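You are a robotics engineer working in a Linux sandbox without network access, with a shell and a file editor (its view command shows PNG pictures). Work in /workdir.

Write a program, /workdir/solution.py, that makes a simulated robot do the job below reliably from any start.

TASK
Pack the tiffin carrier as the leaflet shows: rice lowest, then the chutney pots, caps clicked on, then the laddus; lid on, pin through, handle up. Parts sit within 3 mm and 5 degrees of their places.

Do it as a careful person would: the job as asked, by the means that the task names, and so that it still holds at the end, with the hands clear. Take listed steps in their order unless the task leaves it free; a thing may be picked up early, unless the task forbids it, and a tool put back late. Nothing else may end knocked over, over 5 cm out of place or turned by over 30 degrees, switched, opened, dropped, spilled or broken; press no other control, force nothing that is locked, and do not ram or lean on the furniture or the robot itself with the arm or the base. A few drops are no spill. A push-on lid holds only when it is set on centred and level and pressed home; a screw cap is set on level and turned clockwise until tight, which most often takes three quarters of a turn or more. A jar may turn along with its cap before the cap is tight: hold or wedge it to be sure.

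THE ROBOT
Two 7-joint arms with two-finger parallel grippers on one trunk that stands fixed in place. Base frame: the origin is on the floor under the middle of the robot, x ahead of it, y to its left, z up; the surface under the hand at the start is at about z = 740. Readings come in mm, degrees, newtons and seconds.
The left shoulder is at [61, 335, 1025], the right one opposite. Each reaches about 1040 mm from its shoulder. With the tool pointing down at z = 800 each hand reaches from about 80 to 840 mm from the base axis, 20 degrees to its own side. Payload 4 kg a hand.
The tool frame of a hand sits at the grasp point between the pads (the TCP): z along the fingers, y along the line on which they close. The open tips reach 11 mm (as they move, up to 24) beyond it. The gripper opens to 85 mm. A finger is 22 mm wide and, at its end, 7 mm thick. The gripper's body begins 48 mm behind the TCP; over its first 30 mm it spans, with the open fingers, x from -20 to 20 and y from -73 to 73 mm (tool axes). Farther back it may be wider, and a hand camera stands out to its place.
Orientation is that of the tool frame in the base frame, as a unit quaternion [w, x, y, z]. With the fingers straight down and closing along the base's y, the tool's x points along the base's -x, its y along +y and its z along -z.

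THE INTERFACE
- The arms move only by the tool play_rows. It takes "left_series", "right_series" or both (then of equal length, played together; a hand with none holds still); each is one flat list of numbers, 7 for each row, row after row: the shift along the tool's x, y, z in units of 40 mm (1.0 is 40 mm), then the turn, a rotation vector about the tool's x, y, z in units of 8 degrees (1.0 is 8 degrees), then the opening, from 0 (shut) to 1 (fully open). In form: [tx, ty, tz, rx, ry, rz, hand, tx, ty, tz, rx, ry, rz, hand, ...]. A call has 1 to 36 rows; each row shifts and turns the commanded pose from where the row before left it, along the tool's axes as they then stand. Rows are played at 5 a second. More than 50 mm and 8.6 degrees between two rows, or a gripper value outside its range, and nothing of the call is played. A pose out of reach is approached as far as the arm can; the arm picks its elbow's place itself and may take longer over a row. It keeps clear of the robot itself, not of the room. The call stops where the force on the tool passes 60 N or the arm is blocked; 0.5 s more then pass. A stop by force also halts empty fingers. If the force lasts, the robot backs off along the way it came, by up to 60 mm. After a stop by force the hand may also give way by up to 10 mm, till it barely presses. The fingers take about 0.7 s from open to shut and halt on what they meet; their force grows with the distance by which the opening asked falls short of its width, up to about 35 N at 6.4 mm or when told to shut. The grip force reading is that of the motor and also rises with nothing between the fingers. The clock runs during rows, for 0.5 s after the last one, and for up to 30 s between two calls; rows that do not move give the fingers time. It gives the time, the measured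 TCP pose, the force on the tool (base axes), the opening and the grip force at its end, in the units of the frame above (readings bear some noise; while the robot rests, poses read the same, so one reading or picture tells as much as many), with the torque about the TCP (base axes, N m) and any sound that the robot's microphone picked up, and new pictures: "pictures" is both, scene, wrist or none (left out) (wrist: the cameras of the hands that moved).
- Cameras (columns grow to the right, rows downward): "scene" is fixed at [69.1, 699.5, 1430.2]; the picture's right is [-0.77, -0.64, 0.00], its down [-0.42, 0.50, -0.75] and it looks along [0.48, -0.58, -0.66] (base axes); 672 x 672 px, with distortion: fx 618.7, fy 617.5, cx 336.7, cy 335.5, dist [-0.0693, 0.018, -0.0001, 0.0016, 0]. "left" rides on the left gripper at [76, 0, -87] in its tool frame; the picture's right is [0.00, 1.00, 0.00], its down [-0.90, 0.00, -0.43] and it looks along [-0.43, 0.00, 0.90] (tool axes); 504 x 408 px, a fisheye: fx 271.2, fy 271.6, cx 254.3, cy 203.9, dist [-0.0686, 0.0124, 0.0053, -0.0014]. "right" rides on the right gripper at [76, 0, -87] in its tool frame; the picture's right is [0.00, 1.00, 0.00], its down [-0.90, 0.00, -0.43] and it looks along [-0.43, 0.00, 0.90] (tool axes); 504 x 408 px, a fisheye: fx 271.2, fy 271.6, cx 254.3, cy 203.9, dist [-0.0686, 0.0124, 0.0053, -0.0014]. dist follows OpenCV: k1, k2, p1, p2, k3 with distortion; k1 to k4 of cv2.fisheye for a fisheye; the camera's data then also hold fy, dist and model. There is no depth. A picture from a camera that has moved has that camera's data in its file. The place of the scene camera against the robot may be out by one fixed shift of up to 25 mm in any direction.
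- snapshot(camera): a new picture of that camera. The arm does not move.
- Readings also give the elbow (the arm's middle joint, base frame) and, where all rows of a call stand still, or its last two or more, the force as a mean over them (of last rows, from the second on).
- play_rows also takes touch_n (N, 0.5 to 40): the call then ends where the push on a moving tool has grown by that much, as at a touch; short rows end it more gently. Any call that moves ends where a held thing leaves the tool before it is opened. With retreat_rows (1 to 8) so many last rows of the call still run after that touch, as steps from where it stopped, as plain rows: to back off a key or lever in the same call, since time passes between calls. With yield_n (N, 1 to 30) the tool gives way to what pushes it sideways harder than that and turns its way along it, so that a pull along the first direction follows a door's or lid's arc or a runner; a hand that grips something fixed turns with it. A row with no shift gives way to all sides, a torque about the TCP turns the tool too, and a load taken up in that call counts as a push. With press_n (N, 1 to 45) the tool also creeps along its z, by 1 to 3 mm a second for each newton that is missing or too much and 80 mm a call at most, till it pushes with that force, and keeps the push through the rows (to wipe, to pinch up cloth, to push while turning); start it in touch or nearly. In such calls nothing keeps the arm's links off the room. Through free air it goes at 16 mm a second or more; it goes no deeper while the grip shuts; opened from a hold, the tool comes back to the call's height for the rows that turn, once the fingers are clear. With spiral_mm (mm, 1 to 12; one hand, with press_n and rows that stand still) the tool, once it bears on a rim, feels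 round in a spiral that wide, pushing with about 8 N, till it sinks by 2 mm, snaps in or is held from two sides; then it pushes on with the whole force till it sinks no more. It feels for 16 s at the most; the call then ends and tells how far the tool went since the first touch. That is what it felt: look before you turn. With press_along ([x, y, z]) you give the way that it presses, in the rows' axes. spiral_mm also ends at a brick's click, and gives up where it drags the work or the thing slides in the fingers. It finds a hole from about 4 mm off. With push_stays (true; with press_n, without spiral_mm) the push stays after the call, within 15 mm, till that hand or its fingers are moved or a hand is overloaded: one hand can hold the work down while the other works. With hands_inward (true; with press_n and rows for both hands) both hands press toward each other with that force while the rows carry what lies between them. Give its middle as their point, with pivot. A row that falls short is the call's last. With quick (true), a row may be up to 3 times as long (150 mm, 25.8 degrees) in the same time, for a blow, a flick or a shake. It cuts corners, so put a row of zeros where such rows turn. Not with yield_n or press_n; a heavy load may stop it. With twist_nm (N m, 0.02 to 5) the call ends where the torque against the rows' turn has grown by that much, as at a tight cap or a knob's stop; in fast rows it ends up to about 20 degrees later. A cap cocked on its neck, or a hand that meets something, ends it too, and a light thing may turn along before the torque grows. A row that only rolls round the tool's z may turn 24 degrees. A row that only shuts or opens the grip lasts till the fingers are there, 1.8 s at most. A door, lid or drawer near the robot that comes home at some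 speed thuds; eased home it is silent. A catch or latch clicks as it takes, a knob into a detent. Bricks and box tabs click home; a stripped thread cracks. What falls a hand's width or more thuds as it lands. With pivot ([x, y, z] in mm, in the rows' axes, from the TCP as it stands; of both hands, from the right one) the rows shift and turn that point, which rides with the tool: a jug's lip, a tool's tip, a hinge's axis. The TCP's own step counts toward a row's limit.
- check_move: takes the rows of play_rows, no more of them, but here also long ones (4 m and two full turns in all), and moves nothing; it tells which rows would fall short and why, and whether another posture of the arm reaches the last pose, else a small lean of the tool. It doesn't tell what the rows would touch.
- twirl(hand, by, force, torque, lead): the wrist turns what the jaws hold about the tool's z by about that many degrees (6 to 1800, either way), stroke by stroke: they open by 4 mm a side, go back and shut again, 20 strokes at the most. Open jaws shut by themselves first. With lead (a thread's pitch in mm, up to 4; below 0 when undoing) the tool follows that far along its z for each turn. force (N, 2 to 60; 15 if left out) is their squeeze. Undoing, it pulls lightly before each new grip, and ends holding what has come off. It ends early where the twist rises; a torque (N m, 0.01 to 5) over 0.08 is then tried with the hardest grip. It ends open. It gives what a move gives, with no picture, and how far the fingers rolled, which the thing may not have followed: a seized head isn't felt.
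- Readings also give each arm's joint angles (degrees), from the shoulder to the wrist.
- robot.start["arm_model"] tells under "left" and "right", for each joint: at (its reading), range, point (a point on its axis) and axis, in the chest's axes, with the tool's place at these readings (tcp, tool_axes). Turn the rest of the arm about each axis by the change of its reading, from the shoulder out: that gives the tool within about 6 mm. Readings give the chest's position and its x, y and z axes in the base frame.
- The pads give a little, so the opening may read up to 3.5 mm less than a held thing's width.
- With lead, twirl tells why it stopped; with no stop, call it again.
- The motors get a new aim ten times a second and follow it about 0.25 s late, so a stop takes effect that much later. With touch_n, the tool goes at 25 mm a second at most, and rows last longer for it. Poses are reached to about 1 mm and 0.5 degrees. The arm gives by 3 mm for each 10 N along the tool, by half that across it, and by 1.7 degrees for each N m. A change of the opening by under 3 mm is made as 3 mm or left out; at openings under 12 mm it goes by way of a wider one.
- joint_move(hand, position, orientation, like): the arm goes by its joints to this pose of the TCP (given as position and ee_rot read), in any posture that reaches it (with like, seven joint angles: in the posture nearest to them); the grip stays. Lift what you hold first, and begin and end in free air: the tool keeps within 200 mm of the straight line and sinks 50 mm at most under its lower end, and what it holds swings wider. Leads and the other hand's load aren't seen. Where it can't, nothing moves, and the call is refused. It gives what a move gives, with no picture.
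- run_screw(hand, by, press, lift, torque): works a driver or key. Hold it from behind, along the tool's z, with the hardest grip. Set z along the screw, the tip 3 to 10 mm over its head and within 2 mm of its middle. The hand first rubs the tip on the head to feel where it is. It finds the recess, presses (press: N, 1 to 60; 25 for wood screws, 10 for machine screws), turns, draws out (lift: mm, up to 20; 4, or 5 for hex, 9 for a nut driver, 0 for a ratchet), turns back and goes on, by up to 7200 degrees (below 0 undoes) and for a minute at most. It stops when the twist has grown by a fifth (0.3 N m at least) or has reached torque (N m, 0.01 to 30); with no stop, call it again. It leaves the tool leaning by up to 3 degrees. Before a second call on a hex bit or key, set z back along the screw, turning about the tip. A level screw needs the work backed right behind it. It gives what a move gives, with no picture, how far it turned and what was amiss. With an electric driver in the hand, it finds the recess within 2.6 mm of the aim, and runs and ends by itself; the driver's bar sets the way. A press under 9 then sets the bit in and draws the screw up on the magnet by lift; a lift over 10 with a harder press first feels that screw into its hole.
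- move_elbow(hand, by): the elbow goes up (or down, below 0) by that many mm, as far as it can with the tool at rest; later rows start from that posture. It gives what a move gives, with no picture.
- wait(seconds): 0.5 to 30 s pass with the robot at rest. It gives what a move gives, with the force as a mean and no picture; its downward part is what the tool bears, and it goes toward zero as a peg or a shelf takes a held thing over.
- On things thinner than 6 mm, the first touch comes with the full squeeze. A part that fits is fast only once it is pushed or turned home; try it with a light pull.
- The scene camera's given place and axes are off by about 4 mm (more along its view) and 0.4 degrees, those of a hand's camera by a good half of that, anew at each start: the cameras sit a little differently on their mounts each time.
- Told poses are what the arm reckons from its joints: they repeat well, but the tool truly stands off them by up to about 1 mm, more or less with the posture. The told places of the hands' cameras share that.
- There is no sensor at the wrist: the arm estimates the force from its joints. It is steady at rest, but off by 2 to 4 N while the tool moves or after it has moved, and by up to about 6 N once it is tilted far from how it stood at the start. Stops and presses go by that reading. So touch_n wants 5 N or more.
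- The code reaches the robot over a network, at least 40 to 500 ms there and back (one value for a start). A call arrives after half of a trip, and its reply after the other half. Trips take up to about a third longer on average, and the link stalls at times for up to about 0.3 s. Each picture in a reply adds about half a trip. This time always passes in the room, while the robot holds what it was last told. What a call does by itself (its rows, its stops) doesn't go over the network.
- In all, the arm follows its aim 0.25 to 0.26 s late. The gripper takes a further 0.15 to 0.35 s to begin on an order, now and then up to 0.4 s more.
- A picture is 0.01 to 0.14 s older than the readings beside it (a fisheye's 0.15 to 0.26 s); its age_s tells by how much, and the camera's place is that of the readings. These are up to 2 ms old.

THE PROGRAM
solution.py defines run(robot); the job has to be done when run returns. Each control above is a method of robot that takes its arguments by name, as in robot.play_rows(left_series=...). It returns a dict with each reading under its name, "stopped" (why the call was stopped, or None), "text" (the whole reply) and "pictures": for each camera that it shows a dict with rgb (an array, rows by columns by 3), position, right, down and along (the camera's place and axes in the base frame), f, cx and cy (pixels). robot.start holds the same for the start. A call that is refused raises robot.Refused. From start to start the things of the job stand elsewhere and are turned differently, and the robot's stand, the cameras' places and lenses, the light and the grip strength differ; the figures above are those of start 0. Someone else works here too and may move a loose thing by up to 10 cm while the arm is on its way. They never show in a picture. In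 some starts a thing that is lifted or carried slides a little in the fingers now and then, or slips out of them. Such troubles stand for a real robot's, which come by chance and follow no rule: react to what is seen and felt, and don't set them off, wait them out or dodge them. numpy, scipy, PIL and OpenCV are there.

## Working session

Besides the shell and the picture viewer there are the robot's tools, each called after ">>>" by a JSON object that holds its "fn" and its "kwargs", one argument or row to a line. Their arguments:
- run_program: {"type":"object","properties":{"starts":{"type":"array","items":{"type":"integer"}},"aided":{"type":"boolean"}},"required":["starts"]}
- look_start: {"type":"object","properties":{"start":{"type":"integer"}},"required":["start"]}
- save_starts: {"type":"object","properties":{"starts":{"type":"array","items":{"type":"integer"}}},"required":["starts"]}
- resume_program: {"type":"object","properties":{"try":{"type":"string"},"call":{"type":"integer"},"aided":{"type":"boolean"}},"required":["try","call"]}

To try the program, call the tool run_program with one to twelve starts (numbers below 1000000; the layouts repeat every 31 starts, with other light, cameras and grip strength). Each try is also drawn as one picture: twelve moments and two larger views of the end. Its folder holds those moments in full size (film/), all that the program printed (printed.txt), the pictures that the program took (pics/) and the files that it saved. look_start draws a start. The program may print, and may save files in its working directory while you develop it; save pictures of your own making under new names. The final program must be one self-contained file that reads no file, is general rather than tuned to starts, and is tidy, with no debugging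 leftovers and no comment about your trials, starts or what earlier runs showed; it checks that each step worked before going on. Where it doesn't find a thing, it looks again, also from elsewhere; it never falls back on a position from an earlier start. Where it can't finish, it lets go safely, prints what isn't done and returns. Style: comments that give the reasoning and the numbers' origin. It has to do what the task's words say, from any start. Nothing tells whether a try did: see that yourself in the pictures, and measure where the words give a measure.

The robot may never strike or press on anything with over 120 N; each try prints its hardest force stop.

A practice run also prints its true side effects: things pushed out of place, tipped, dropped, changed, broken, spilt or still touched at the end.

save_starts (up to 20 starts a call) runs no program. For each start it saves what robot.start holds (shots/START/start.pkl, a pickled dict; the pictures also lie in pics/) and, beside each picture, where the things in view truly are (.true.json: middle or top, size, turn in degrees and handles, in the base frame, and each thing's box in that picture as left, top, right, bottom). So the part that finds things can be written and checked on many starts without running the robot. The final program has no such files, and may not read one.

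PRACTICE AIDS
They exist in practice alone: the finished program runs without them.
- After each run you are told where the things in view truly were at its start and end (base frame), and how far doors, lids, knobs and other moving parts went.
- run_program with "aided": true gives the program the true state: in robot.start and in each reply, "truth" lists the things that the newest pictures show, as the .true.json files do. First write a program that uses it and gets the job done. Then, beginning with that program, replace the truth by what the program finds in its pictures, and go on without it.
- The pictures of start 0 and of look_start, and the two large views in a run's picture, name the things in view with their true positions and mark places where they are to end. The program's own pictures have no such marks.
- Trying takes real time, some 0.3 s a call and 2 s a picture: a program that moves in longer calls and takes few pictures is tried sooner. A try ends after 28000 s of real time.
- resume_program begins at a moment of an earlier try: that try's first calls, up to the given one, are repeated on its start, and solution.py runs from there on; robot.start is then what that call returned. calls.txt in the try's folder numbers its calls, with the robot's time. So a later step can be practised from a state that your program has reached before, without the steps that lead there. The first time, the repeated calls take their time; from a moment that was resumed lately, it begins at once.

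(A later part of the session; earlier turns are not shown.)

```bash
cd /workdir/dev; cat s3.py s4.py
```

```text
# ----------------------------------------------------------------- cameras

# Colours as log(R/G) and log(B/G), less those of the table's green; measured on the things.
COLOURS = dict(table=(0, 0), grey=(0.29, 0.11), blue=(-0.4, 0.6), green=(-0.13, -0.6), rice=(0.4, -0.63),
               orange=(0.8, -1.2), red=(1.2, -0.2), wood=(0.68, -0.3))


class View:
    """A picture from a hand's fisheye camera, with the tool's pose and opening."""

    def __init__(self, picture, tool, width, mount, mount_error):
        self.rgb, self.tool, self.width = np.asarray(picture["rgb"]), tool, width
        u, _, vt = np.linalg.svd(np.array([picture[k] for k in ("right", "down", "along")], float).T)
        # The camera's place is counted from the tool's, so that what is seen fits the arm's readings.
        self.told = Pose(tool.out(mount), u @ vt)
        self.focal = np.array([picture["f"], picture["fy"]], float)
        self.centre = np.array([picture["cx"], picture["cy"]], float)
        self.k = np.array(picture["dist"], float)
        self.edge_maps = {}
        self.correct(mount_error)

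    def correct(self, error):
        """Puts the camera off its told pose by a shift and a turn in its own axes."""
        self.camera = self.told @ Pose(error[:3], turn(error[3:], 1))

    def lens(self, t2):
        k = self.k
        return 1 + t2 * (k[0] + t2 * (k[1] + t2 * (k[2] + t2 * k[3])))

    def project(self, points):
        q = self.camera.into(points)
        r = np.hypot(q[..., 0], q[..., 1]) + 1e-9
        t = np.minimum(np.arctan2(r, q[..., 2]), 1.5)
        return q[..., :2] * (t * self.lens(t * t) / r)[..., None] * self.focal + self.centre

    def hit(self, pixels, z):
        """Where the pixels' rays meet the level z."""
        d = (np.asarray(pixels, float) - self.centre) / self.focal
        t = bent = np.linalg.norm(d, axis=-1) + 1e-12
        for _ in range(8):
            t = bent / self.lens(t * t)
        rays = np.concatenate([d * (np.sin(t) / bent)[..., None], np.cos(t)[..., None]], -1) @ self.camera.R.T
        return self.camera.p + rays * ((z - self.camera.p[2]) / np.minimum(rays[..., 2], -1e-3))[..., None]

    def blank(self, mask, points):
        """Clears the mask where the convex body with these corners is seen."""
        cv2.fillConvexPoly(mask, cv2.convexHull(np.int32(np.round(self.project(points)))), 0)

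    @cached_property
    def shown(self):
        """1 where the picture shows the room, 0 on the hand and outside the lens's circle."""
        rows, columns = self.rgb.shape[:2]
        v, u = np.mgrid[:rows, :columns]
        mask = np.float32(np.hypot(u - columns / 2, v - rows / 2) < 0.545 * columns)
        mask[int(0.86 * rows):] = 0  # the palm
        mask[:2] = mask[:, :2] = mask[:, -2:] = 0
        corners = np.array(list(product((-1, 1), repeat=3)))
        for block in hand_blocks(round(self.width)):
            points = block[0] + corners @ block[1:]
            if points[:, 2].max() > -47:
                self.blank(mask, self.tool.out(points))
        return cv2.erode(mask, np.ones((3, 3)))

    def hide(self, points):
        """Leaves the convex body with these corners out of all that follows."""
        self.blank(self.shown, points)
        self.edge_maps.clear()

    @cached_property
    def tones(self):
        """Per pixel log(R/G), log(B/G) and log(G), less those of the table's green.

        Taking the table as the zero removes the light's and the camera's cast.
        """
        logs = np.log(cv2.GaussianBlur(self.rgb.astype(np.float32), (0, 0), 0.6) + 6)
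        tones = np.dstack([logs[..., 0] - logs[..., 1], logs[..., 2] - logs[..., 1], logs[..., 1]])
        sample = tones[(self.shown > 0) & (tones[..., 2] > 3.3)][::5]
        zero = np.array([-0.33, -0.19, 4.3])  # the table under white light
        for radius in (0.2, 0.12, 0.08, 0.08):
            near = sample[np.hypot(*(sample[:, :2] - zero[:2]).T) < radius]
            if len(near) > 200:
                zero = np.median(near, 0)
        return (tones - zero).astype(np.float32)

    @cached_property
    def shares(self):
        """For each colour, how surely (0 to 1) each pixel has it rather than another."""
        odds = {name: np.exp(-np.minimum(self.off(name) ** 2, 2) / 0.04) for name in COLOURS}
        total = sum(odds.values())
        return {name: value / total for name, value in odds.items()}

    def off(self, colour):
        u, v = COLOURS[colour]
        return np.hypot(self.tones[..., 0] - u, self.tones[..., 1] - v)

    def edges(self, colour, blur):
        """Per pixel the edge's strength (up to 1) and doubled direction, as a vector.

        Doubling makes dark-to-light and light-to-dark alike, as mirroring
        steel needs, and lets a pattern's edges cancel. With a colour, only
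        the borders of that colour count.
        """
        if (colour, blur) not in self.edge_maps:
            if blur:
                field = cv2.GaussianBlur(self.edges(colour, 0), (0, 0), blur) * np.hypot(1, blur / 1.3)
            else:
                image = self.tones
                if colour:
                    tint = np.float32(COLOURS[colour])
                    image = np.clip(image[..., :2] @ tint / (0.6 * tint @ tint), 0, 1) * 1.5
                dx, dy = (np.atleast_3d(cv2.Scharr(image, -1, *order, scale=1 / 32)) for order in ((1, 0), (0, 1)))
                field = np.dstack([(dx * dx - dy * dy).sum(2), 2 * (dx * dy).sum(2)])
                size = np.linalg.norm(field, axis=2) ** 0.5 + 1e-6
                field *= (self.shown / size / (size + 0.2))[..., None]  # the table's mottling stays under 0.05
            self.edge_maps[colour, blur] = np.float32(field)
        return self.edge_maps[colour, blur]

    def sample(self, image, points):
        return values(image, self.project(points))


def values(image, pixels):
    """The image's values at an array of pixels; 0 outside."""
    shape = pixels.shape[:-1]
    found = cv2.remap(image, np.float32(pixels).reshape(-1, shape[-1], 2), None, cv2.INTER_LINEAR)
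    return found.reshape(shape + image.shape[2:])


def level_grid(low, high, step, z):
    """Points of a level rectangle, indexed [x, y]."""
    xs, ys = (np.arange(low[i], high[i] + step / 2, step) for i in (0, 1))
    return np.stack(np.broadcast_arrays(xs[:, None], ys[None, :], z), -1)


def vertex(before, at, after):
    """Where the parabola through three samples peaks, from the middle one."""
    return np.clip(0.5 * (before - after) / np.minimum(before - 2 * at + after, -1e-9), -1, 1)


def calibrate(views):
    """Finds how a hand's camera sits off its told pose, and corrects the views.

    The table's mottling must lie at the same place from every side, so
    patches of it are matched between the views. Returns None if too few match.
    """
    step, half, reach = 1.25, 16, 9
    middle = np.mean([v.tool.p for v in views], 0)
    grid = level_grid(middle - 300, middle + 300, step, TABLE)
    maps = []
    for v in views:
        tones = v.sample(v.tones, grid)
        plain = (np.hypot(tones[..., 0], tones[..., 1]) < 0.17) & (v.sample(v.shown, grid) > 0.99)
        grain = cv2.GaussianBlur(tones[..., 2], (0, 0), 0.9) - cv2.GaussianBlur(tones[..., 2], (0, 0), 4)
        maps.append((grain, cv2.blur(np.float32(plain), (2 * half + 9,) * 2) > 0.99))
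    pairs, wide = [], half + reach
    for a, b in combinations(range(len(views)), 2):
        spots, shifted = [], []
        for i, j in product(range(wide, len(grid) - wide - 1, half), repeat=2):
            if not (maps[a][1][i, j] and maps[b][1][i, j]):
                continue
            fit = cv2.matchTemplate(maps[b][0][i - wide:i + wide + 1, j - wide:j + wide + 1],
                                    maps[a][0][i - half:i + half + 1, j - half:j + half + 1], cv2.TM_CCOEFF_NORMED)
            k, m = np.unravel_index(fit.argmax(), fit.shape)
            if fit[k, m] > 0.45 and 0 < k < 2 * reach and 0 < m < 2 * reach:
                shift = np.array([k + vertex(*fit[k - 1:k + 2, m]), m + vertex(*fit[k, m - 1:m + 2]), reach]) - reach
                spots.append(grid[i, j])
                shifted.append(grid[i, j] + step * shift)
        if len(spots) >= 8:
            pairs.append([(views[n], views[n].project(p)) for n, p in ((a, spots), (b, shifted))])
    if len(pairs) < 3:
        return None

    def misfit(x):
        for v in views:
            v.correct(x[:6])
        gaps = []
        for pair in pairs:
            # The arm's own errors make the table seem to slope a little: x[6:], in mm per m.
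            ends = [v.hit(px, TABLE + (v.hit(px, TABLE) - middle)[:, :2] @ x[6:] / 1000) for v, px in pair]
            # Gaps count in proportion to the cameras' height, or a lower camera would always fit better.
            height = np.mean([v.camera.p[2] for v, _ in pair]) - TABLE
            gaps.append((ends[0] - ends[1])[:, :2].ravel() * 350 / height * min(1, 5 / len(ends[0]) ** 0.5))
        # The mounts are out by some 2 mm and 0.25 degrees; that settles what the table leaves open.
        return np.concatenate([*gaps, x[:3] / 2, x[3:6] / 0.25, x[6:] / 1.5])

    fit = least_squares(misfit, np.zeros(8), loss="soft_l1", f_scale=0.4, bounds=(-8, 8))
    misfit(fit.x)
    return fit.x[:6]


# ---------------------------------------------------------------- outlines

def edge(points, tangents, rounding=0.0, wall=0.0):
    """An outline's rows: point, tangent, radius of the rounding about it, height of a wall under it."""
    return np.column_stack([points, tangents, np.full((len(points), 2), (rounding, wall))])


def ring(radius, z, count, **shape):
    around = np.arange(count) * 360 / count
    return edge(polar(radius, around, z), polar(1, around + 90), **shape)


def rod(points, radius):
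    along = unit(np.gradient(points, axis=0))
    return np.vstack([edge(points, along, radius), edge(points, -along, radius)])


def contour(outline, pose, camera):
    """The outline's points as seen from the camera's place, and their tangents."""
    points, tangents = pose.out(outline[:, :3]), outline[:, 3:6] @ pose.R.T
    rays = points - camera
    outward = unit(np.cross(rays, tangents))
    radius, wall = outline[:, 6:7], outline[:, 7:8]
    radius = radius / np.sqrt(np.maximum(1 - radius ** 2 / (rays ** 2).sum(1, keepdims=True), 0.1))
    return points + radius * outward - wall * pose.R[:, 2] * (outward @ pose.R[:, 2:] < 0), tangents


def evidence(outline, colour, pose, views, moves=np.zeros((1, 6)), grain=0.0):
    """The summed edge strength along the outline for each small move, and how many points are in view.

    A move is a shift and a turn about the pose's place; `grain` blurs by that many mm.
    """
    total, count = np.zeros(len(moves)), 0
    for v in views:
        points, tangents = contour(outline, pose, v.camera.p)
        pixels = v.project(points)
        seen = values(v.shown, pixels) > 0.99
        if not seen.any():
            continue
        points, (x, y) = points[seen], unit(v.project(points + tangents) - pixels)[seen].T
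        blur = grain * v.focal[0] / np.linalg.norm(points.mean(0) - v.camera.p)
        moved = points + moves[:, None, :3] + np.cross(np.radians(moves[:, None, 3:]), points - pose.p)
        found = v.sample(v.edges(colour, int(2 ** np.round(np.log2(blur + 1e-6)))), moved)
        total += found[..., 0] @ (y * y - x * x) - found[..., 1] @ (2 * x * y)
        count += len(points)
    return total, count


def fit_outline(outline, colour, pose, views, freedoms):
    """The pose that puts the outline on the pictures' edges, and their mean strength there.

    Each freedom is a move (see `evidence`) as large as may be needed. They
    are tried on ever finer grids; a small cost keeps what isn't seen as it was.
    """
    freedoms = np.array(freedoms, float)
    across = (41, 15, 9, 5, 5)[len(freedoms) - 1]
    grid = np.array(list(product(np.linspace(-1, 1, across), repeat=len(freedoms))))
    lever = np.radians(np.linalg.norm(outline[:, :3], axis=1).mean() / 2)
    reach = np.linalg.norm(freedoms * (1, 1, 1, lever, lever, lever), axis=1).max()
    span, gone = 1.0, np.zeros(len(freedoms))
    while span * reach > 0.25:
        step = 2 * span / (across - 1)
        total, _ = evidence(outline, colour, pose, views, span * grid @ freedoms, 0.5 * step * reach)
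        best = span * grid[np.argmax(total - ((gone + span * grid) ** 2).sum(1))]
        move = best @ freedoms
        pose, gone, span = Pose(pose.p + move[:3], turn(move[3:], 1) @ pose.R), gone + best, 1.3 * step
    total, count = evidence(outline, colour, pose, views)
    return pose, total[0] / max(count, len(outline) / 4)


def shifts(size, *axes):
    return [(*size * axis, 0, 0, 0) for axis in axes]


def turns(size, *axes):
    return [(0, 0, 0, *size * axis) for axis in axes]


# ------------------------------------------------------------------ things
# All sizes were measured on the things, in pictures and by the fingers' opening.

FLOOR, PITCH = 2.6, 50.0   # the lowest tier's foot stands this high, each next one by PITCH higher
TIER_FLOOR = 6.4           # a tier's floor over its foot
CAP_SEAT = 22.0            # a clicked cap's foot over its pot's
FRAME_TOP, HOLE_Z, HINGE_Z, UPRIGHT_X = 207.0, 188.5, 200.5, 73.0
HANDLE_REACH, FOLDED, RAISED = 99.7, -10.0, 90.0
PIN_TIP, PIN_HEAD, PIN_SLOPE = 195.5, 8.3, 1.55  # tip from the head's middle, head's radius, slope as it lies


def handle_line(degrees, raised):
    """Points of the handle's arch in frame axes, the handle raised from level by an angle."""
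    x, y, _ = polar(1, np.asarray(degrees, float)).T
    return np.outer(79 * x, X) + np.outer(HANDLE_REACH * y ** 0.71, turn(X, raised) @ Y) + HINGE_Z * Z


def handle_outline(raised):
    wire = np.concatenate([np.arange(1, 10, 1.5), np.arange(11, 68, 3)])
    return np.vstack([rod(handle_line(wire, raised), 1.9), rod(handle_line(180 - wire, raised), 1.9),
                      rod(handle_line(np.arange(74, 107, 4), raised), 5.5)])


def pin_outline():
    """The pin's origin is the middle of its head, its x towards the tip."""
    ends = [ring(PIN_HEAD - 0.5, x, 24)[:, (2, 0, 1, 5, 3, 4, 6, 7)] for x in (-12.5, 12.5)]
    return np.vstack([rod(np.outer(np.linspace(-10, 10, 10), X), PIN_HEAD),
                      rod(np.outer(np.linspace(18, PIN_TIP - 4, 36), X), 2.4), *ends])


# `colour` fills the outline; `border` is the colour whose border the outline follows (None: any edge).
Kind = namedtuple("Kind", "count radius height outline colour border")
KINDS = {
    "frame": Kind(1, 71, 8, ring(71.7, 7.5, 96), None, None),
    "rice tier": Kind(1, 69, 55, ring(69.5, 54, 96), "rice", None),
    "lid": Kind(1, 69, 30, ring(69.6, 6.5, 96), None, None),
    "tier": Kind(2, 69, 55, ring(69.5, 54, 96), None, None),
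    "laddu": Kind(4, 20.5, 40, ring(0, 22.3, 48, rounding=19.3), "orange", "orange"),
    "cap": Kind(3, 26.5, 11, ring(27, 11, 48, wall=10), "blue", "blue"),
    "red pot": Kind(1, 23, 30, ring(22.5, 29, 48), "red", "red"),
    "green pot": Kind(1, 23, 30, ring(22.5, 29, 48), "green", "green"),
    "white pot": Kind(1, 23, 30, ring(22.5, 29, 48), "grey", None),
    "pin": Kind(1, PIN_HEAD, PIN_HEAD, pin_outline(), "red", None),
}
SURE = 0.25  # mean edge strength: a true outline has 0.4 to 0.65, a chance one under 0.2


class Thing:
    """A loose thing; its pose is that of the middle of its foot."""

    sure = SURE

    def __init__(self, name, pose):
        self.name, self.kind, self.pose = name, KINDS[name], pose
        self.shape = name.split()[-1]
        self.outline, self.strength = self.kind.outline, 0.0

    def fit(self, views, freedoms):
        """Moves the thing to where the views show it. Returns whether they do."""
        pose, self.strength = fit_outline(self.outline, self.kind.border, self.pose, views, freedoms)
        if self.strength > self.sure:
            self.pose = pose
        return self.strength > self.sure

    def refit(self, views, by):
        return self.fit(views, shifts(by, X, Y))

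    def still_there(self, view):
        """Whether a poor view, as one in the hand's shade, shows the thing where it is thought to be."""
        strength = fit_outline(self.outline, self.kind.border, self.pose, [view], shifts(3, X, Y))[1]
        return strength > 0.6 * self.sure or not self.in_view(view)

    def recheck(self, view):
        """Finds the thing where it has been put."""
        return self.refit([view], 7)

    def in_view(self, view, share=0.3):
        return view.sample(view.shown, contour(self.outline, self.pose, view.camera.p)[0]).mean() > share

    def locate(self, views):
        """Finds the whole pose from a rough place."""
        return self.refit(views, 8)

    def posts(self):
        steps = {"laddu": ((27, 20.5), (35, 16), (40, 9)), "lid": ((13, 69), (30, 14))}
        return placed(self.pose, np.array([(0, 0, *step) for step in
                                           steps.get(self.name, [(self.kind.height, self.kind.radius)])]))

    def underside(self):
        """Balls, in the thing's own axes, that stand for it while it is carried."""
        return np.array([(*p, 0) for p in polar(self.kind.radius, np.arange(0, 360, 10))])

    def best_of(self, poses, views):
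        self.pose = max(poses, key=lambda pose: evidence(self.outline, None, pose, views, grain=2)[0][0])


class Frame(Thing):
    """The carrier's frame with what is stacked in it: up to three tiers, then the lid."""

    sure = 0.22  # of an upright's rounded edges only the outer side shows

    def __init__(self, name, pose, stacked=0, raised=FOLDED):
        super().__init__(name, pose)
        self.stack(stacked, raised)

    def stack(self, stacked, raised=FOLDED):
        self.stacked, self.raised = stacked, raised
        top = KINDS[("frame", "tier", "tier", "tier", "lid")[stacked]]
        foot = FLOOR + PITCH * (stacked - 1) if stacked else 0
        self.rim, self.top = top.outline + np.eye(8)[2] * foot, foot + top.height
        heights = np.linspace(max(self.top, 100), FRAME_TOP - 5, 8)
        sides = [edge(np.outer(heights, Z) + (x * UPRIGHT_X, y * 9.7, 0), np.tile(s * Z, (8, 1)), 1.6)
                 for x, y, s in product((-1, 1), repeat=3)]
        # A tier may stand 2 mm off the middle, so only the frame's own parts tell its pose.
        self.outline = np.vstack([handle_outline(raised), *sides, self.rim[:0 if stacked else None]])

    def refit(self, views, by):
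        return self.fit(views, shifts(by, X, Y) + turns(0.8 * by, Z))

    def locate(self, views):
        middle = fit_outline(self.rim, None, self.pose, views, shifts(8, X, Y))[0].p
        self.best_of([standing(middle, yaw) for yaw in range(0, 360, 3)], views)
        return self.refit(views, 4)

    def holds(self, thing, place, view):
        """Where, in frame axes, a view from above shows a thing that is to stand near the place; or None."""
        thing.pose = self.pose @ standing(place, 180)
        if not (thing.in_view(view, 0.6) and thing.recheck(view)):
            return None
        # Shade and mirror images at the tier's wall shift the outlines by up to 1 mm along the radius.
        scale = {"pot": 0.97, "cap": 0.98, "laddu": 1.015}.get(thing.shape, 1)
        return self.pose.into(thing.pose.p) * (scale, scale, 1)

    def find_handle(self, view):
        angles = np.arange(FOLDED, RAISED + 10)
        strengths = [evidence(handle_outline(a), None, self.pose, [view], grain=1)[0][0] for a in angles]
        self.stack(self.stacked, angles[np.argmax(strengths)])

    def tipping(self, view):
        """The degrees by which the full carrier is tipped away from a camera on its +x side, going by its seams."""
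        seams = np.vstack([rod(polar(69, np.arange(-75, 76, 5), z), 1.5) for z in np.arange(4) * PITCH + 6.6])
        x, y, _ = self.pose.R.T
        about_far_edge = (*np.cross(np.radians(9) * y, 71 * x), *9 * y)
        pose, _ = fit_outline(seams, None, self.pose, [view], shifts(3, y) + [about_far_edge])
        return -turn_vector(pose.R @ self.pose.R.T) @ y

    def posts(self):
        """The top tier is an open ring, so the fingers may go into it."""
        arch = handle_line(np.arange(1, 180, 2.5), self.raised)
        thick = np.where(np.abs(arch[:, :1]) < 28, 5.5, 2)
        rows = [np.hstack([arch + thick * Z, thick]),
                [(x * UPRIGHT_X, y, FRAME_TOP, 1.6) for x in (-1, 1) for y in np.linspace(-9.5, 9.5, 7)],
                [(*point, 1.2) for point in polar(68, np.arange(0, 360, 3), self.rim[0, 2] + 1)]]
        if self.stacked == 4:
            rows.append([(0, 0, self.top, 14), (0, 0, self.top - 18, 62)])
        return placed(self.pose, np.vstack(rows))


class Pin(Thing):
    """The locking pin, which may lie flat or with one end up on something."""

    @staticmethod
    def lying(p, yaw, slope=PIN_SLOPE, z=PIN_HEAD):
        return Pose(at_height(p, TABLE + z), turn(Z, yaw) @ turn(Y, slope))

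    @property
    def is_flat(self):
        return np.all(self.pose.out([0 * X, PIN_TIP * X])[:, 2] - TABLE < (PIN_HEAD + 3, 7))

    def refit(self, views, by):
        return self.fit(views, shifts(by, X, Y) + turns(0.5 * by, Z))

    def recheck(self, view):
        """In the frame the shaft's edges don't tell how far in it is; the end of the head's red top does."""
        top = self.pose.out(level_grid((-24, -3), (8, 3), 0.25, PIN_HEAD - 1.5))  # it hangs 1.5 mm low in the holes
        red = view.sample(view.shares["red"], top).mean(1)
        self.pose = self.pose.moved((np.argmax(red > red.max() / 2) * 0.25 - 24 + 12.5) * self.pose.R[:, 0])
        return red.max() > 0.3 and self.still_there(view)

    def locate(self, views):
        self.best_of([self.lying(self.pose.p, yaw, s, 14) for yaw in range(0, 360, 2) for s in (3, -4)], views)
        for size in (8, 3):
            freedoms = shifts(size, X, Y, Z) + turns(size / 2, Z, self.pose.R[:, 1])
            self.pose = fit_outline(self.outline, None, self.pose, views, freedoms)[0]
        if self.is_flat:
            self.pose = self.lying(self.pose.p, self.pose.yaw)
        return self.refit(views, 3)

    def posts(self):
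        line = self.pose.out(np.outer(np.arange(-6, PIN_TIP, 6), X))
        thick = np.where(np.arange(len(line))[:, None] < 3, PIN_HEAD + 1, 3)
        return np.hstack([line + thick * Z, thick])

    def underside(self):
        return np.array([(x, 0, 0, PIN_HEAD if x < 12 else 2.5) for x in np.arange(-6, PIN_TIP, 6)])


class TableMap:
    """The table seen from above, put together from several views."""

    STEP = 3.0

    def __init__(self, views):
        self.views, self.levels = views, {}
        self.grid = level_grid((0, -1150), (1200, 900), self.STEP, TABLE)
        self.bare = self.level(0)["table"]
        self.on_table = np.zeros(self.bare.shape, np.uint8)
        cells = cv2.findNonZero(cv2.erode(np.uint8(self.bare > 0.5), self.disc(9)))
        if cells is None:
            raise Trouble("the table is not to be seen")
        cv2.fillConvexPoly(self.on_table, cv2.convexHull(cells), 1)

    def level(self, z):
        """For each colour, how surely each spot at a height has it. Slanting views count less."""
        z = 8 * round(z / 8)
        if z not in self.levels:
            points, total, weights = self.grid + z * Z, 0, 1e-3
            for v in self.views:
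                pixels = v.project(points)
                weight = values(v.shown, pixels) * np.float32(unit(v.camera.p - points)[..., 2] - 0.45).clip(0)
                total, weights = total + weight * [values(v.shares[c], pixels) for c in COLOURS], weights + weight
            self.levels[z] = dict(zip(COLOURS, total / weights))
        return self.levels[z]

    def cells(self, points):
        """The map's index of each point."""
        steps = np.round((points[..., :2] - self.grid[0, 0, :2]) / self.STEP).astype(int)
        return tuple(np.clip(steps[..., i], 0, self.bare.shape[i] - 1) for i in (0, 1))

    def disc(self, outer, inner=-1.0):
        cells = int(outer / self.STEP)
        far = self.STEP * np.hypot(*np.mgrid[-cells:cells + 1, -cells:cells + 1])
        return np.uint8((far <= outer) & (far > inner))

    def mean(self, image, outer, inner=-1.0):
        kernel = self.disc(outer, inner)
        return cv2.filter2D(image, -1, kernel / kernel.sum())

    def spots(self, thing):
        """Places where a patch of the thing's size and colour lies within bare table, best first."""
        kind, pin = thing.kind, thing.name == "pin"
        share = self.level(16 if pin else (thing.rim if thing.name == "frame" else thing.outline)[0, 2])
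        inside = share[kind.colour] if kind.colour else 1 - share["table"]
        around = 1 - inside if pin else share["table"]
        match = self.mean(inside, 0.85 * kind.radius) * self.mean(around, kind.radius + 12, kind.radius + 3) ** 2
        peaks = (match * self.on_table > 0.12) & (match == cv2.dilate(match, self.disc(kind.radius + 6)))
        return [(self.grid[peaks][i], match[peaks][i]) for i in np.argsort(-match[peaks])[:kind.count + 6]]

    def patch(self, image, least_width):
        """The cells of the largest patch on the table that is at least this wide, or None."""
        mask = cv2.morphologyEx(np.uint8(image * self.on_table > 0.6), cv2.MORPH_OPEN, np.ones([least_width // 3] * 2))
        count, labels, stats, _ = cv2.connectedComponentsWithStats(mask)
        return np.float32(self.grid[labels == 1 + stats[1:, 4].argmax()][:, :2]) if count > 1 else None

    def rest_posts(self, things):
        """The pin's rest: a board of 140 x 40 x 8 with notched blocks, 24 high, at its ends."""
        wood = sum(self.level(8)[colour] for colour in ("wood", "orange", "red"))
        for thing in things:
            if thing.shape != "pin":
                wood[np.linalg.norm(self.grid - thing.pose.p, axis=2) < thing.kind.radius + 8] = 0
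        cells = self.patch(cv2.morphologyEx(wood, cv2.MORPH_CLOSE, self.disc(9)), 21)  # the pin may lie across it
        if cells is None:
            return np.zeros((0, 4))
        middle, sides, angle = cv2.minAreaRect(cells)
        rest = standing((*middle, TABLE), angle + 90 * (sides[1] > sides[0]))
        return placed(rest, np.array([(x, y, 25 if abs(x) > 50 else 8, 7) for x in range(-64, 65, 8) for y in (-14, 0, 14)]))

    def leaflet_posts(self):
        """The leaflet: from its foot, the long side towards the robot, it rises at 61 degrees to 270 mm."""
        cells = self.patch(self.bare < 0.25, 45)
        if cells is None:
            return np.zeros((0, 4))
        corners = cv2.approxPolyDP(cv2.convexHull(cells), 6, True)[:, 0]
        a, b = min(zip(corners, np.roll(corners, 1, 0)),
                   key=lambda side: np.linalg.norm(side[0] + side[1]) / 2 - min(apart(*side), 350))
        leaflet = standing((*a, TABLE), heading(a - b) + 90)
        behind, along = ((cells - a) @ leaflet.R[:2, :2]).T
        foot = along[behind < 40]
        return placed(leaflet, np.array([(x, y, min(1.8 * x + 8, 275), 9) for x in range(6, 170, 12)
                                         for y in np.linspace(foot.min(), foot.max(), 36)]))


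def find_things(table, wanted, stacked, raised):
    """The wanted things (names with their counts) that the map's views show."""
    found = []
    for name in KINDS:
        make = {"frame": partial(Frame, stacked=stacked, raised=raised), "pin": Pin}.get(name, Thing)
        candidates = []
        for p, match in table.spots(make(name, standing(Z))) if wanted[name] else ():
            thing = make(name, standing(p))
            # The pin alone may lie over another thing, but its head can't be the red pot.
            if all(apart(p, other.pose.p) > other.kind.radius + thing.kind.radius - 10 for other in found) \
                    and thing.locate(table.views):
                candidates.append((thing.strength * match ** 0.5, thing))
        for _, thing in sorted(candidates, key=lambda c: -c[0]):
            same = [other for other in found if other.name == name]
            if len(same) < wanted[name] and all(apart(thing.pose.p, o.pose.p) > 30 for o in same):
                found.append(thing)
    return found
```

```bash
cd /workdir/dev; cat s5.py
```

```text
# ---------------------------------------------------------------- planning

Step = namedtuple("Step", "name place")                      # the place of the thing's foot, in frame axes
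Hold = namedtuple("Hold", "tool opening width release")      # the tool's pose in the thing's axes; openings
Fitting = namedtuple("Fitting", "hold place entry")          # a way into the frame: from place + entry to place
Stand = namedtuple("Stand", "arm thing hold pose slant")     # a thing's pose at which an arm can take or leave it

POT_SLOTS = {"green pot": 90, "red pot": 210, "white pot": 330}  # as in the leaflet's view from above
STEPS = [Step("rice tier", FLOOR * Z), Step("tier", (FLOOR + PITCH) * Z),
         *(Step(name, polar(36.5, slot, FLOOR + PITCH + TIER_FLOOR)) for name, slot in POT_SLOTS.items()),
         *(Step("cap", polar(36.5, slot, FLOOR + PITCH + TIER_FLOOR + CAP_SEAT)) for slot in POT_SLOTS.values()),
         Step("tier", (FLOOR + 2 * PITCH) * Z),
         *(Step("laddu", polar(40, slot, FLOOR + 2 * PITCH + TIER_FLOOR)) for slot in (45, 135, 225, 315)),
         Step("lid", (FLOOR + 3 * PITCH) * Z), Step("pin", np.array([91.5, 0, HOLE_Z]))]

# The point that the pads close on, how far it lies behind their tips, the
# opening on the way in, the thing's width there, and the opening to let go.
GRIPS = {"tier": ((0, 67.3, 42), 13, 26, 3.5, 18), "lid": ((0, 0, 25), 8, 50, 27, 45),
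         "pot": ((0, 0, 22), 7, 64, 46, 51), "cap": ((0, 0, 8), 3.6, 72, 52.5, 58),
         "laddu": ((0, 0, 20), 8, 60, 39, 46), "frame": ((UPRIGHT_X, -15, 188), 13, 24, 3, 20)}


def make_hold(point, R, depth, opening, width, release):
    """The hold is raised as far as it takes to keep the fingers 1.2 mm off the table."""
    tool = tips_at(point + depth * R[:, 2], R, width)
    lowest = tool.out(hand_balls(round(width))[:, :3])[:, 2].min()
    return Hold(tool.moved(max(1.2 - lowest, 0) * Z), opening, width, release)


def round_hold(shape, lean, side=1):
    point, *sizes = GRIPS[shape]
    return make_hold(np.multiply(point, (1, side, 1)), pointing_down(0, lean), *sizes)


def pin_hold(along, yaw, lean, roll=0):
    """A hold on the head or, further along, on the shaft; the roll is about the pin."""
    pin = Pin.lying(0 * X, 0).moved(-TABLE * Z)
    sizes = (4, 30, 16.6, 28) if along < 12 else (4, 15, 4.6, 15)
    hold = make_hold(pin.out(along * X), turn(X, roll) @ pointing_down(yaw, lean), *sizes)
    return hold._replace(tool=pin.inverse() @ hold.tool)


@lru_cache(None)
def table_holds(shape):
    """Holds for moving a thing about on the table, the surest first."""
    if shape == "frame":
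        # An upright's faces are pinched beside the handle's hinge.
        point, *sizes = GRIPS[shape]
        return [make_hold(np.add(np.multiply(point, (x, 1, 1)), 0.2 * lean * Y), turn(X, lean) @ pointing_down(yaw), *sizes)
                for lean in (0, 20) for x in (1, -1) for yaw in (90, 270)]
    if shape == "pin":
        # A pin that lies far off and across the arm can only be reached with a roll, which the head is too low for.
        ways = [way for way in product((0, 30, 75, 120), (0, 15, -15, 28, -28, 40, -40), (0, 10, -10, 20, -20))
                if way[0] or not way[2]]
        ways.sort(key=lambda way: way[0] / 3 + abs(way[1]) / 2 + 2 * abs(way[2]))
        return [pin_hold(along, yaw, lean, roll) for along, lean, roll in ways for yaw in (0, 180)]
    return [round_hold(shape, lean, side) for lean in (0, -15, -25, 15, -35, 25, -42)
            for side in ((1, -1) if shape == "tier" else (1,))]


def fittings(step):
    """The ways to bring the step's thing to its place, the roomiest first.

    They were found by testing the hand's shape against the frame, the tier
    and the neighbours; each leaves 3 mm or more. Fingers close along the
    tier's wall, and the wrist leans to the middle to miss the uprights.
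    """
    shape, slot = step.name.split()[-1], heading(step.place)
    if shape == "pin":
        # The lean keeps the hand behind the head and off the upright.
        entry = (UPRIGHT_X + 14 + PIN_TIP - step.place[0]) * X
        return [Fitting(pin_hold(-4, 0, 30), standing(step.place, 180), entry)]
    if shape == "tier":
        # Held on the side away from the handle, with the camera towards one upright or the other.
        ways = [(90 + side * (90 - yaw), lean, side) for side in (-1, 1)
                for yaw, lean in ((12, 0), (-8, -15), (-15, -25), (22, 15), (-28, -35), (25, 25))]
    elif shape == "lid":
        ways = [(yaw, lean, 1) for lean in (0, -15, -25, -35) for yaw in range(0, 360, 45)]
    elif shape == "laddu":
        skew = -8 * np.sign(step.place[0] * step.place[1])
        ways = [(slot + 180 + skew / 2, -20, 1), (slot + 180 + skew, -11, 1), (slot + skew, 11, 1)]
    elif step.place[1] > 0:
        ways = [(slot, 6, 1), (slot + 180, -15, 1), (slot + 180, -25, 1)]
    else:
        ways = [(slot + 180, lean, 1) for lean in (-15, -10, -22)]
    return [Fitting(round_hold(shape, lean, side), standing(step.place, yaw), (FRAME_TOP + 10 - step.place[2]) * Z)
            for yaw, lean, side in ways]


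FITTINGS = [fittings(step) for step in STEPS]


def fitting_ease(arm, frame_pose, fitting):
    tool = fitting.place @ fitting.hold.tool
    return min(arm.ease(frame_pose @ tool), arm.ease(frame_pose @ tool.moved(fitting.entry)))


def handle_grasp(frame_pose, R, raised):
    """The pads hold the handle's 11 mm grip 9 mm behind their tips."""
    return frame_pose @ tips_at(handle_line([90], raised)[0] + 9 * R[:, 2], R, 11)


def handle_ways(arms, frame_pose):
    """Arms and tool axes (in frame axes) that can swing the handle up, the most upright first."""
    for (roll, lean), arm, yaw in product(((0, 0), (20, 0), (-20, 0), (0, 20), (0, -20)), arms, (0, 180)):
        R = turn(X, roll) @ pointing_down(yaw, lean)
        if all(arm.ease(handle_grasp(frame_pose, R, raised).moved(over * Z)) > 1
               for raised, over in ((FOLDED, 0), (FOLDED, 45), (40, 0), (RAISED, 20))):
            yield arm, R


class Scene:
    """What stands on the table, and where the arms can take and leave things."""

    def __init__(self, table, things, arms, setbacks):
        self.table, self.arms, self.fresh = table, arms, True
        self.setbacks = setbacks  # how often the present step has failed
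        self.frame = next(t for t in things if t.name == "frame")
        self.loose = [t for t in things if t is not self.frame]
        self.goal = None  # the frame's pose to be, while it has yet to be put there
        self.fixtures = [posts for posts in (table.rest_posts(things), table.leaflet_posts()) if len(posts)]

    def obstacles(self, *but):
        return self.fixtures + [t.posts() for t in (self.frame, *self.loose) if t not in but]

    def check_around(self, thing, view):
        """A neighbour that has left its place may now stand in the hand's way."""
        for other in () if self.fresh else self.loose:
            if other is not thing and apart(other.pose.p, thing.pose.p) < 170 + other.kind.radius \
                    and other.in_view(view, 0.6) and not other.refit([view], 4):
                inside = other.pose.out(other.outline[:, :3] * (0.7, 0.7, 1))
                if view.sample(view.shares["table"], inside).mean() > 0.2:
                    raise Trouble(f"the {other.name} has been moved")

    def top(self, thing):
        """The TCP's height for carrying the thing. The frame need only clear the tiers, the pin's tip the leaflet."""
        return {"frame": TABLE + 272, "pin": TABLE + 310}.get(thing.shape, CRUISE)

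    def room(self, stand, obstacles):
        """The least gap on the way up from a stand. What the load starts on or beside doesn't count."""
        arm, thing, hold = stand[:3]
        load = placed(hold.tool.inverse(), thing.underside())
        least = 20
        for n, pose in enumerate(arm.ascent(stand.pose @ hold.tool, stand.slant, self.top(thing))):
            least = min(least, clearance(arm.balls(pose, hold.opening), obstacles))
            if n > 2:
                least = min(least, clearance(placed(pose, load), obstacles) + 2)
            if least < 3:
                break
        return least

    def best_stand(self, stands, enough=12):
        """The first of the stands with enough room, else the roomiest with 3 mm, else None."""
        best, most = None, 3
        for stand in stands:
            for slant in (False, True)[:1 + (stand.hold.tool.R[2, 2] > -0.99)]:
                room = self.room(stand._replace(slant=slant), self.obstacles(stand.thing))
                if room > most:
                    best, most = stand._replace(slant=slant), room + 1
                if room >= enough:
                    return best
        return best

    def stands(self, arm, thing, hold, pose):
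        """The stands within reach for a thing at a pose, the easiest first. Round things may be taken from any side."""
        poses = [pose] if thing.shape in ("frame", "pin") else [standing(pose.p, yaw) for yaw in range(0, 360, 12)]
        rated = [(arm.ease(pose @ hold.tool), n) for n, pose in enumerate(poses)]
        least = 1 if self.setbacks < 3 else -3  # the arm's true limits lie at about -6
        return [Stand(arm, thing, hold, poses[n], False) for ease, n in sorted(rated, reverse=True) if ease > least]

    def in_turn(self, ways):
        """After every second setback, the next of the ways comes first."""
        first = self.setbacks // 2 % len(ways)
        return ways[first:] + ways[:first]

    def usable(self, number):
        return [(arm, fitting) for fitting in self.in_turn(FITTINGS[number]) for arm in self.arms
                if fitting_ease(arm, self.goal or self.frame.pose, fitting) > 0]

    def direct_way(self, number, places):
        """A stand at one of the places (thing, pose) and a fitting that go together, or None."""
        options = [(fitting, stand) for arm, fitting in self.usable(number)
                   for thing, pose in places for stand in self.stands(arm, thing, fitting.hold, pose)]
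        stand = self.best_stand(stand for _, stand in options)
        return stand and (stand, next(f for f, s in options if s.hold is stand.hold))

    def gaps(self, obstacles):
        """For each cell of the table's map, its distance to the nearest obstacle or edge."""
        free = self.table.on_table.copy()
        for x, y, _, radius in np.vstack(obstacles):
            row, column = self.table.cells(np.array([x, y]))
            cv2.circle(free, (int(column), int(row)), int(radius / self.table.STEP), 0, -1)
        return cv2.distanceTransform(free, cv2.DIST_L2, 5) * self.table.STEP

    def free_poses(self, thing, arm, kept=()):
        """Poses for the thing on free table, roomy ones in the arm's easy reach first."""
        # The hand needs 150 mm round the frame's middle.
        frame = np.array([(*pose.p, 150) for pose in (self.frame.pose, self.goal) if pose])
        gaps = self.gaps([*self.obstacles(thing), frame, *kept])
        points, rated = self.table.grid[::7, ::7].reshape(-1, 3), []
        points = points[gaps[::7, ::7].ravel() > thing.kind.radius + 12]
        for yaw in range(0, 360, 30) if thing.shape == "pin" else (0,):
            balls = placed(standing(0 * Z, yaw), thing.underside())
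            gap = (gaps[self.table.cells(points[:, None] + balls[:, :3])] - balls[:, 3]).min(1)
            merit = np.minimum(gap, 50) - np.abs(np.linalg.norm(flat(points - arm.shoulder), axis=1) - 500) / 8 \
                - np.linalg.norm(points - self.frame.pose.p, axis=1) / 100
            rated += [(m, p, yaw) for m, p, g in zip(merit, points, gap) if g > 12]
        rated.sort(key=lambda r: -r[0])
        return [Pin.lying(p, yaw) if thing.shape == "pin" else standing(p) for _, p, yaw in rated[:150]]

    def free_stand(self, arm, thing, hold, near, kept=(), then=None):
        """Where the arm can leave a thing that it holds, near an arm and fit for the step `then`, or None."""
        for pose in self.free_poses(thing, near, kept):
            stand = self.best_stand(self.stands(arm, thing, hold, pose)[:5])
            if stand and (then is None or self.direct_way(then, [(thing, pose)])):
                return stand

    def way_aside(self, thing, kept=(), then=None):
        """Stands to take a thing and to leave it on free table, or None."""
        take = self.best_stand((stand for hold in table_holds(thing.shape) for arm in self.in_turn(self.arms)
                                for stand in self.stands(arm, thing, hold, thing.pose)), enough=8)
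        packers = [arm for arm, _ in self.usable(then)] if then is not None else []
        if take:
            near = packers[0] if packers and take.arm not in packers else take.arm
            leave = self.free_stand(take.arm, thing, take.hold, near, kept, then)
            return leave and (take, leave)

    def suits(self, frame_pose, done, least):
        """Whether the steps to come can be done with the frame there, each by the arm on its things' side."""
        for number in range(done, len(STEPS)):
            big = KINDS[STEPS[number].name].radius > 50
            alike = [t.pose.p for t in self.loose if (t.kind.radius > 50) == big] or [frame_pose.p]
            arm = min(self.arms, key=lambda a: apart(a.shoulder, np.mean(alike, 0)))
            if not any(fitting_ease(arm, frame_pose, fitting) > least for fitting in FITTINGS[number]):
                return False
        return any(handle_ways(self.arms, frame_pose))

    def in_the_way(self, p):
        return [t for t in self.loose if clearance(np.array([(*p, 71)]), [t.posts()]) < 12]

    def frame_goal(self, done):
        """The pose for the frame that suits all steps and takes the least work."""
        here, gaps = self.frame.pose, self.gaps(self.fixtures)
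        points = np.vstack([here.p, self.table.grid[::5, ::5][gaps[::5, ::5] > 78]])
        cost = np.linalg.norm(points - here.p, axis=1) / 100
        for thing in self.loose:
            posts = thing.posts()
            gap = (cdist(points[:, :2], posts[:, :2]) - posts[:, 3]).min(1) - 71
            # Things in the way must be moved first, and near ones are hard to take.
            cost += (gap < 12) * (6 if thing.kind.radius > 50 else 3) + np.clip((60 - gap) / 30, 0, 1.6)
        yaws = here.yaw + np.array(sorted(range(-180, 180, 10), key=abs))
        for p in points[np.argsort(cost)]:
            # No fitting for the slots nearest to the arm reaches further than 660 mm.
            if min(apart(p, arm.shoulder) for arm in self.arms) < 660:
                for yaw in yaws:
                    if self.suits(standing(p, yaw), done, 4):
                        return standing(p, yaw)
        raise Trouble("there is no place for the frame within reach")

    def frame_way(self, goal):
        """Stands to take the frame and leave it at the goal, or turned as near to that as one hold allows."""
        takes = [self.best_stand(self.stands(arm, self.frame, hold, self.frame.pose))
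                 for hold in table_holds("frame") for arm in self.arms]
        for short in sorted(range(-150, 180, 30), key=abs):
            for take in filter(None, takes):
                leave = self.best_stand(self.stands(take.arm, self.frame, take.hold, standing(goal.p, goal.yaw + short)))
                if leave:
                    return take, leave
        raise Trouble("the frame can't be reached")
```

```bash
cd /workdir/dev; sed -n 1,300p s6.py
```

```text
# ---------------------------------------------------------------- carrying

# Where else the pin's tip may truly be, as mm (down, aside); a hole leaves it 2 mm of play. Its weight turns it down.
PIN_SEARCH = ((0, 0), (3, 0), (0, 2.5), (0, -2.5), (-3, 0), (6, 0), (3, 2.5), (3, -2.5), (9, 0))


class Carry:
    """One thing's way in one hand, from its stand to its place."""

    def __init__(self, scene, stand):
        self.scene, self.source = scene, stand
        self.arm, self.thing, self.hold = stand[:3]
        self.top = scene.top(self.thing)
        self.in_hand = None                # the thing's pose in tool axes, while it is held
        self.taken = self.first = None     # that pose as the fingers closed, and a picture of it
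        self.aim = self.seen = None        # in frame axes: where it is to stand, and where it was last seen
        self.left_at = self.grasp = None   # the tool's pose as it let go there, and the same counted from `seen`

    def way_up(self, tool, slant=False):
        return self.arm.ascent(tool, slant, self.top)

    def rise(self, slant=False):
        self.arm.play(self.way_up(self.arm.pose, slant)[1:], still=2)

    def lower(self, way):
        """Goes down a way up, feeling for anything that has come into it."""
        for stop in way[::-1]:
            if self.arm.feel(stop, 5):
                raise Trouble(f"something is in the way of the {self.thing.name}")

    def sight(self, by):
        view, thing = self.arm.look(), self.thing
        if thing.in_view(view) and not thing.refit([view], by):
            raise Trouble(f"the {thing.name} is no longer where it was")
        return view

    def take(self):
        """Someone may move the thing at any time, so it is looked at from the top, halfway and between the fingers."""
        arm, thing, slant = self.arm, self.thing, self.source.slant
        thing.pose = self.source.pose

        def way():
            return self.way_up(thing.pose @ self.hold.tool, slant)

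        arm.travel(way()[-1], opening=self.hold.opening)
        self.scene.check_around(thing, self.sight(10))
        try:
            arm.play(way()[:3:-1], still=2)
            self.sight(4)
            self.lower([way()[0], way()[2]] if slant else way()[:1])
            if not thing.still_there(arm.look()):
                raise Trouble(f"the {thing.name} is no longer where it was")
            self.close()
        finally:
            if self.in_hand is None and arm.opening != self.hold.opening:
                arm.grip(self.hold.opening)
            self.rise(slant)

    def squeeze(self):
        arm, hold = self.arm, self.hold
        if self.thing.shape == "laddu":
            # 2.5 mm short of its width gives about 6 N. With less than that, the fingers chatter.
            arm.grip(37.6)
            if arm.width < 39.9:
                asked = arm.width - 2.5
                arm.grip(44)  # the opening only follows changes of over 3 mm
                arm.grip(asked)
        else:
            # 4 mm short of a thing's width gives some 20 N, 7 mm the full 35 N.
            arm.grip(hold.width - (4 if self.thing.shape == "pot" else 7.5))
        if not self.grips() or arm.width > hold.width + 3:
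            raise Trouble(f"the fingers missed the {self.thing.name}")

    def grips(self):
        """Whether something keeps the fingers from the opening asked; free ones read up to 0.5 mm over it."""
        return self.arm.width > self.arm.opening + 1.3

    def close(self):
        seen, planned = self.arm.pose.inverse() @ self.thing.pose, self.hold.tool.inverse()
        self.squeeze()
        self.first = self.arm.look()
        # The jaws centre a thing along their closing line, and a tier's wall across it too; the rest is as it was seen.
        self.in_hand = self.taken = planned.moved((seen.p - planned.p) * (self.thing.shape != "tier", 0, 1))
        self.arm.pivot = self.in_hand.out(PIN_TIP / 2 * X * (self.thing.shape == "pin"))

    def release(self):
        self.left_at, self.grasp = self.arm.pose, None
        self.arm.grip(self.hold.release)
        self.in_hand, self.arm.pivot = None, np.zeros(3)

    def seen_in_hand(self, view, near, by):
        """The load's pose in tool axes. Things slide straight up or down in the fingers."""
        outline, border = self.thing.outline, self.thing.kind.border
        if self.thing.shape == "pot":  # from so near, the chutney's own edge could pass for the rim
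            outline, border = np.vstack([outline, ring(21, 20, 48)]), None
        return view.tool.inverse() @ fit_outline(outline, border, view.tool @ near, [view], shifts(by, Z))[0]

    def look(self):
        """A picture past the load, whose pose in the fingers is checked first."""
        view, thing = self.arm.look(), self.thing
        if not self.grips():
            raise Slip(f"the {thing.name} has left the hand")
        if thing.shape not in ("frame", "pin"):
            # Only the change since the first picture counts, which leaves the camera's errors out.
            bias = self.seen_in_hand(self.first, self.taken, 4).inverse() @ self.taken
            seen = self.seen_in_hand(view, self.in_hand, 18) @ bias
            if difference(seen, self.in_hand) > 2.5:  # less is within the picture's error
                self.in_hand = seen
            foot = thing.underside()[:, :3] * 1.05
            view.hide(view.tool.out(self.in_hand.out(np.vstack([foot, foot + thing.kind.height * Z]))))
        thing.pose = view.tool @ self.in_hand
        return view

    def head_end(self, view):
        """The last row of the picture that shows the held pin's red head."""
        column, row = np.int32(view.project(view.tool.out(self.taken.p)))
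        red = view.tones[:row + 35, column - 12:column + 13] @ (1, 0.5, 0) > 0.62  # between red and wood
        return np.flatnonzero(red.mean(1) > 0.25).max(initial=0)

    def check_hold(self, view):
        """The fittings leave no room for a load that has slid far; it has to be taken anew."""
        if self.thing.shape == "pin":  # 9 rows are 4 mm of slide or 16 degrees of droop; highlights take up to 5
            slid = self.head_end(view) < self.head_end(self.first) - 8
        else:
            slid = difference(self.in_hand, self.taken) > 7
        if slid:
            raise Trouble(f"the {self.thing.name} has slid in the fingers")

    def set_down(self, goal, early):
        """Lowers the load until it bears. Returns whether that is no more than `early` mm above the goal."""
        arm = self.arm
        if self.thing.shape == "laddu":  # its light hold would slide before a touch is felt
            arm.feel(goal.moved(0.5 * Z), 3)
        elif not arm.feel(goal.moved(-20 * Z), 2):
            raise Trouble(f"the {self.thing.name} finds nothing to stand on")
        return arm.pose.p[2] - goal.p[2] < early

    def shift_to(self, goal):
        """Moves a load that stands in the frame by a few mm, just off its floor."""
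        self.arm.move(self.arm.pose.moved(2 * Z), goal.moved(2 * Z), step=2, still=2)
        self.set_down(goal, 3)

    def leave(self, stand):
        """Puts the load down on the table."""
        arm = self.arm

        def way():
            return self.way_up(stand.pose @ self.in_hand.inverse(), stand.slant)

        arm.travel(way()[-1], top=self.top)
        self.look()
        try:
            self.lower(way()[3:-1:3])
            self.look()
            if not self.set_down(way()[0], 22):
                raise Trouble(f"something is in the way of the {self.thing.name}")
            self.release()
            self.thing.pose = stand.pose
        finally:
            self.rise(stand.slant)

    def sight_frame(self, R):
        """Looks at the frame from above. The load hides too much of it to tell its turn anew."""
        arm, frame = self.arm, self.scene.frame
        arm.travel(arm.viewpoint(frame.pose.p, frame.pose.R @ R, self.top), top=self.top)
        view = self.look()
        if not frame.fit([view], shifts(10, X, Y)):
            raise Trouble("the frame is no longer where it was")
        self.check_hold(view)
        return view

    def pack(self, fitting, pot=None):
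        """Lowers the load to its place in the frame, a cap onto its pot."""
        arm, frame = self.arm, self.scene.frame
        place = Pose(at_height(pot.seen if pot else self.aim, self.aim[2]), fitting.place.R)

        def goal():
            return frame.pose @ place.moved(miss) @ self.in_hand.inverse()

        # A load that lands on a rim, 5 mm (a cap 7 mm) too high, is tried again a little to each side.
        for miss in (0 * X, *polar(1.5, heading(place.p) + np.array([180, 60, 300]))):
            view = self.sight_frame(place.R @ self.in_hand.R.T)
            seen = pot and frame.holds(pot.thing, place.p - CAP_SEAT * Z, view)
            if seen is not None:
                place = Pose(at_height(seen, place.p[2]), place.R)
            arm.move(goal().moved(fitting.entry), step=30, still=2)
            try:
                self.lower([goal().moved(25 * Z)])
                self.check_hold(self.look())
                self.lower([goal().moved(10 * Z)])
                if self.set_down(goal(), 5 if pot else 3.2):
                    if pot:  # the press drags the pot aside by some 3 mm
                        self.press()
                        self.shift_to(frame.pose @ Pose(self.aim, place.R) @ self.in_hand.inverse())
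                    return self.release()
            finally:
                self.rise()
        raise Trouble(f"the {self.thing.name} does not come to rest at its height")

    def inspect(self, frame, view):
        """Finds the packed thing in a view from above. Returns whether it is there."""
        seen = frame.holds(self.thing, self.aim if self.seen is None else at_height(self.seen, self.aim[2]), view)
        if seen is not None:
            self.seen = seen
            self.grasp = self.grasp or (frame.pose.inverse() @ self.left_at).moved(-seen)
        return seen is not None

    def nudge(self, frame):
        """Takes the packed thing again as it was left, and moves it to its aim."""
        arm = self.arm
        start = (frame.pose @ self.grasp.moved(self.seen)).lifted_to(TABLE + self.aim[2] + self.hold.tool.p[2])
        arm.travel(arm.drawn_in(start.lifted_to(CRUISE)), opening=self.hold.release)
        arm.move(start.moved(max(TABLE + FRAME_TOP + 40 - start.p[2], 20) * Z))
        try:
            self.lower([start])
            self.squeeze()
            off = arm.pose.R @ (start.into(arm.pose.p) * (1, 0, 1))  # along the closing line, the jaws take that out
            self.shift_to(start.moved(flat(off + frame.pose.R @ (self.aim - self.seen))))
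        finally:
            self.release()
            self.rise()

    def press(self):
        """Presses the cap until it clicks."""
        arm = self.arm
        # The arm gives twice as much along the tool as across it: this way of creeping pushes straight down.
        along, resting = unit((-Z @ arm.pose.R) * (0.5, 0.5, 1)), arm.read("force")[2]
        for force in (12, 22, 30, 38, 45):
            arm.play([], still=8, press_n=force, press_along=[float(v) for v in along])
            clicked = "snap" in arm.rig.reading["text"]
            if clicked:
                break
        for _ in range(4):  # the arm's springing, 0.3 mm for each newton, is taken back the way it came
            push = arm.read("force")[2] - resting
            if push > 3:
                arm.move(arm.pose.moved(-(0.3 * push + 0.8) * arm.pose.R @ along), step=4, still=2)
        if not clicked:
            raise Trouble("the cap does not click")

    def thread(self, fitting):
        """Pushes the pin through both uprights."""
        arm, frame, place = self.arm, self.scene.frame, fitting.place

        def goal(tip):
            return frame.pose @ place.moved((tip + PIN_TIP - place.p[0]) * X) @ self.in_hand.inverse()

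        def strain():
            view = self.look()
            self.check_hold(view)
            return np.array([arm.read("force") @ frame.pose.R[:, 0], frame.tipping(view)])

        def goes_to(tip, free):
            """A pin that misses a hole tips the carrier, with some 5 N and by a degree for each 3 mm."""
            now = arm.pose.out(self.in_hand.out(PIN_TIP * X))
            arm.move(arm.pose.moved(frame.pose.out((tip, 0, HOLE_Z)) - now), step=3, still=3)
            return np.all(strain() - free < (3, 2.3))

        def passes(hole, beyond):
            held = self.in_hand
            for down, aside in PIN_SEARCH:
                self.in_hand = held @ Pose(0 * X, turn((0, down, aside), np.degrees(1 / PIN_TIP)))
                arm.move(goal(hole + 7), step=6, still=3)
                free = strain()
                if all(goes_to(hole - depth, free) for depth in beyond):
                    return True
            return False

        self.sight_frame(place.R @ self.in_hand.R.T)
        arm.travel(*self.way_up(goal(UPRIGHT_X + 14))[::-1], top=self.top)
        try:
            if not (passes(UPRIGHT_X, (12, 24)) and passes(-UPRIGHT_X, (12, 22))):
                raise Trouble("the pin does not find its holes")
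            arm.move(goal(place.p[0] - PIN_TIP), step=4, still=2)
        except Trouble:
            arm.move(goal(UPRIGHT_X + 14), step=8)
            raise
        self.release()
        arm.move(arm.pose.moved(-50 * arm.pose.R[:, 2]), step=15)


# --------------------------------------------------------------------- job

# Bearing, distance, roll and lean of the views over the table; the rolled ones help to calibrate.
SURVEY = ((22, 380, 0, -20), (22, 600, 0, -20), (-18, 600, 0, -20), (-18, 380, 0, -20), (0, 500, 100, 0), (0, 500, -100, 0))


class Job:
    def __init__(self, robot):
        self.rig = Rig(robot)
        self.arms = list(self.rig.arms)
        self.scene = self.carry = self.active = None
        self.done, self.setbacks, self.finished = 0, 0, False
        self.layer = {}            # the carries of the things that lie uppermost in the frame, by slot
        self.offset = np.zeros(3)  # how far the top tier stands off the frame's middle

    def use(self, arm):
        """Only one arm is over the table at a time; with None, neither is."""
        if self.active not in (None, arm):
```

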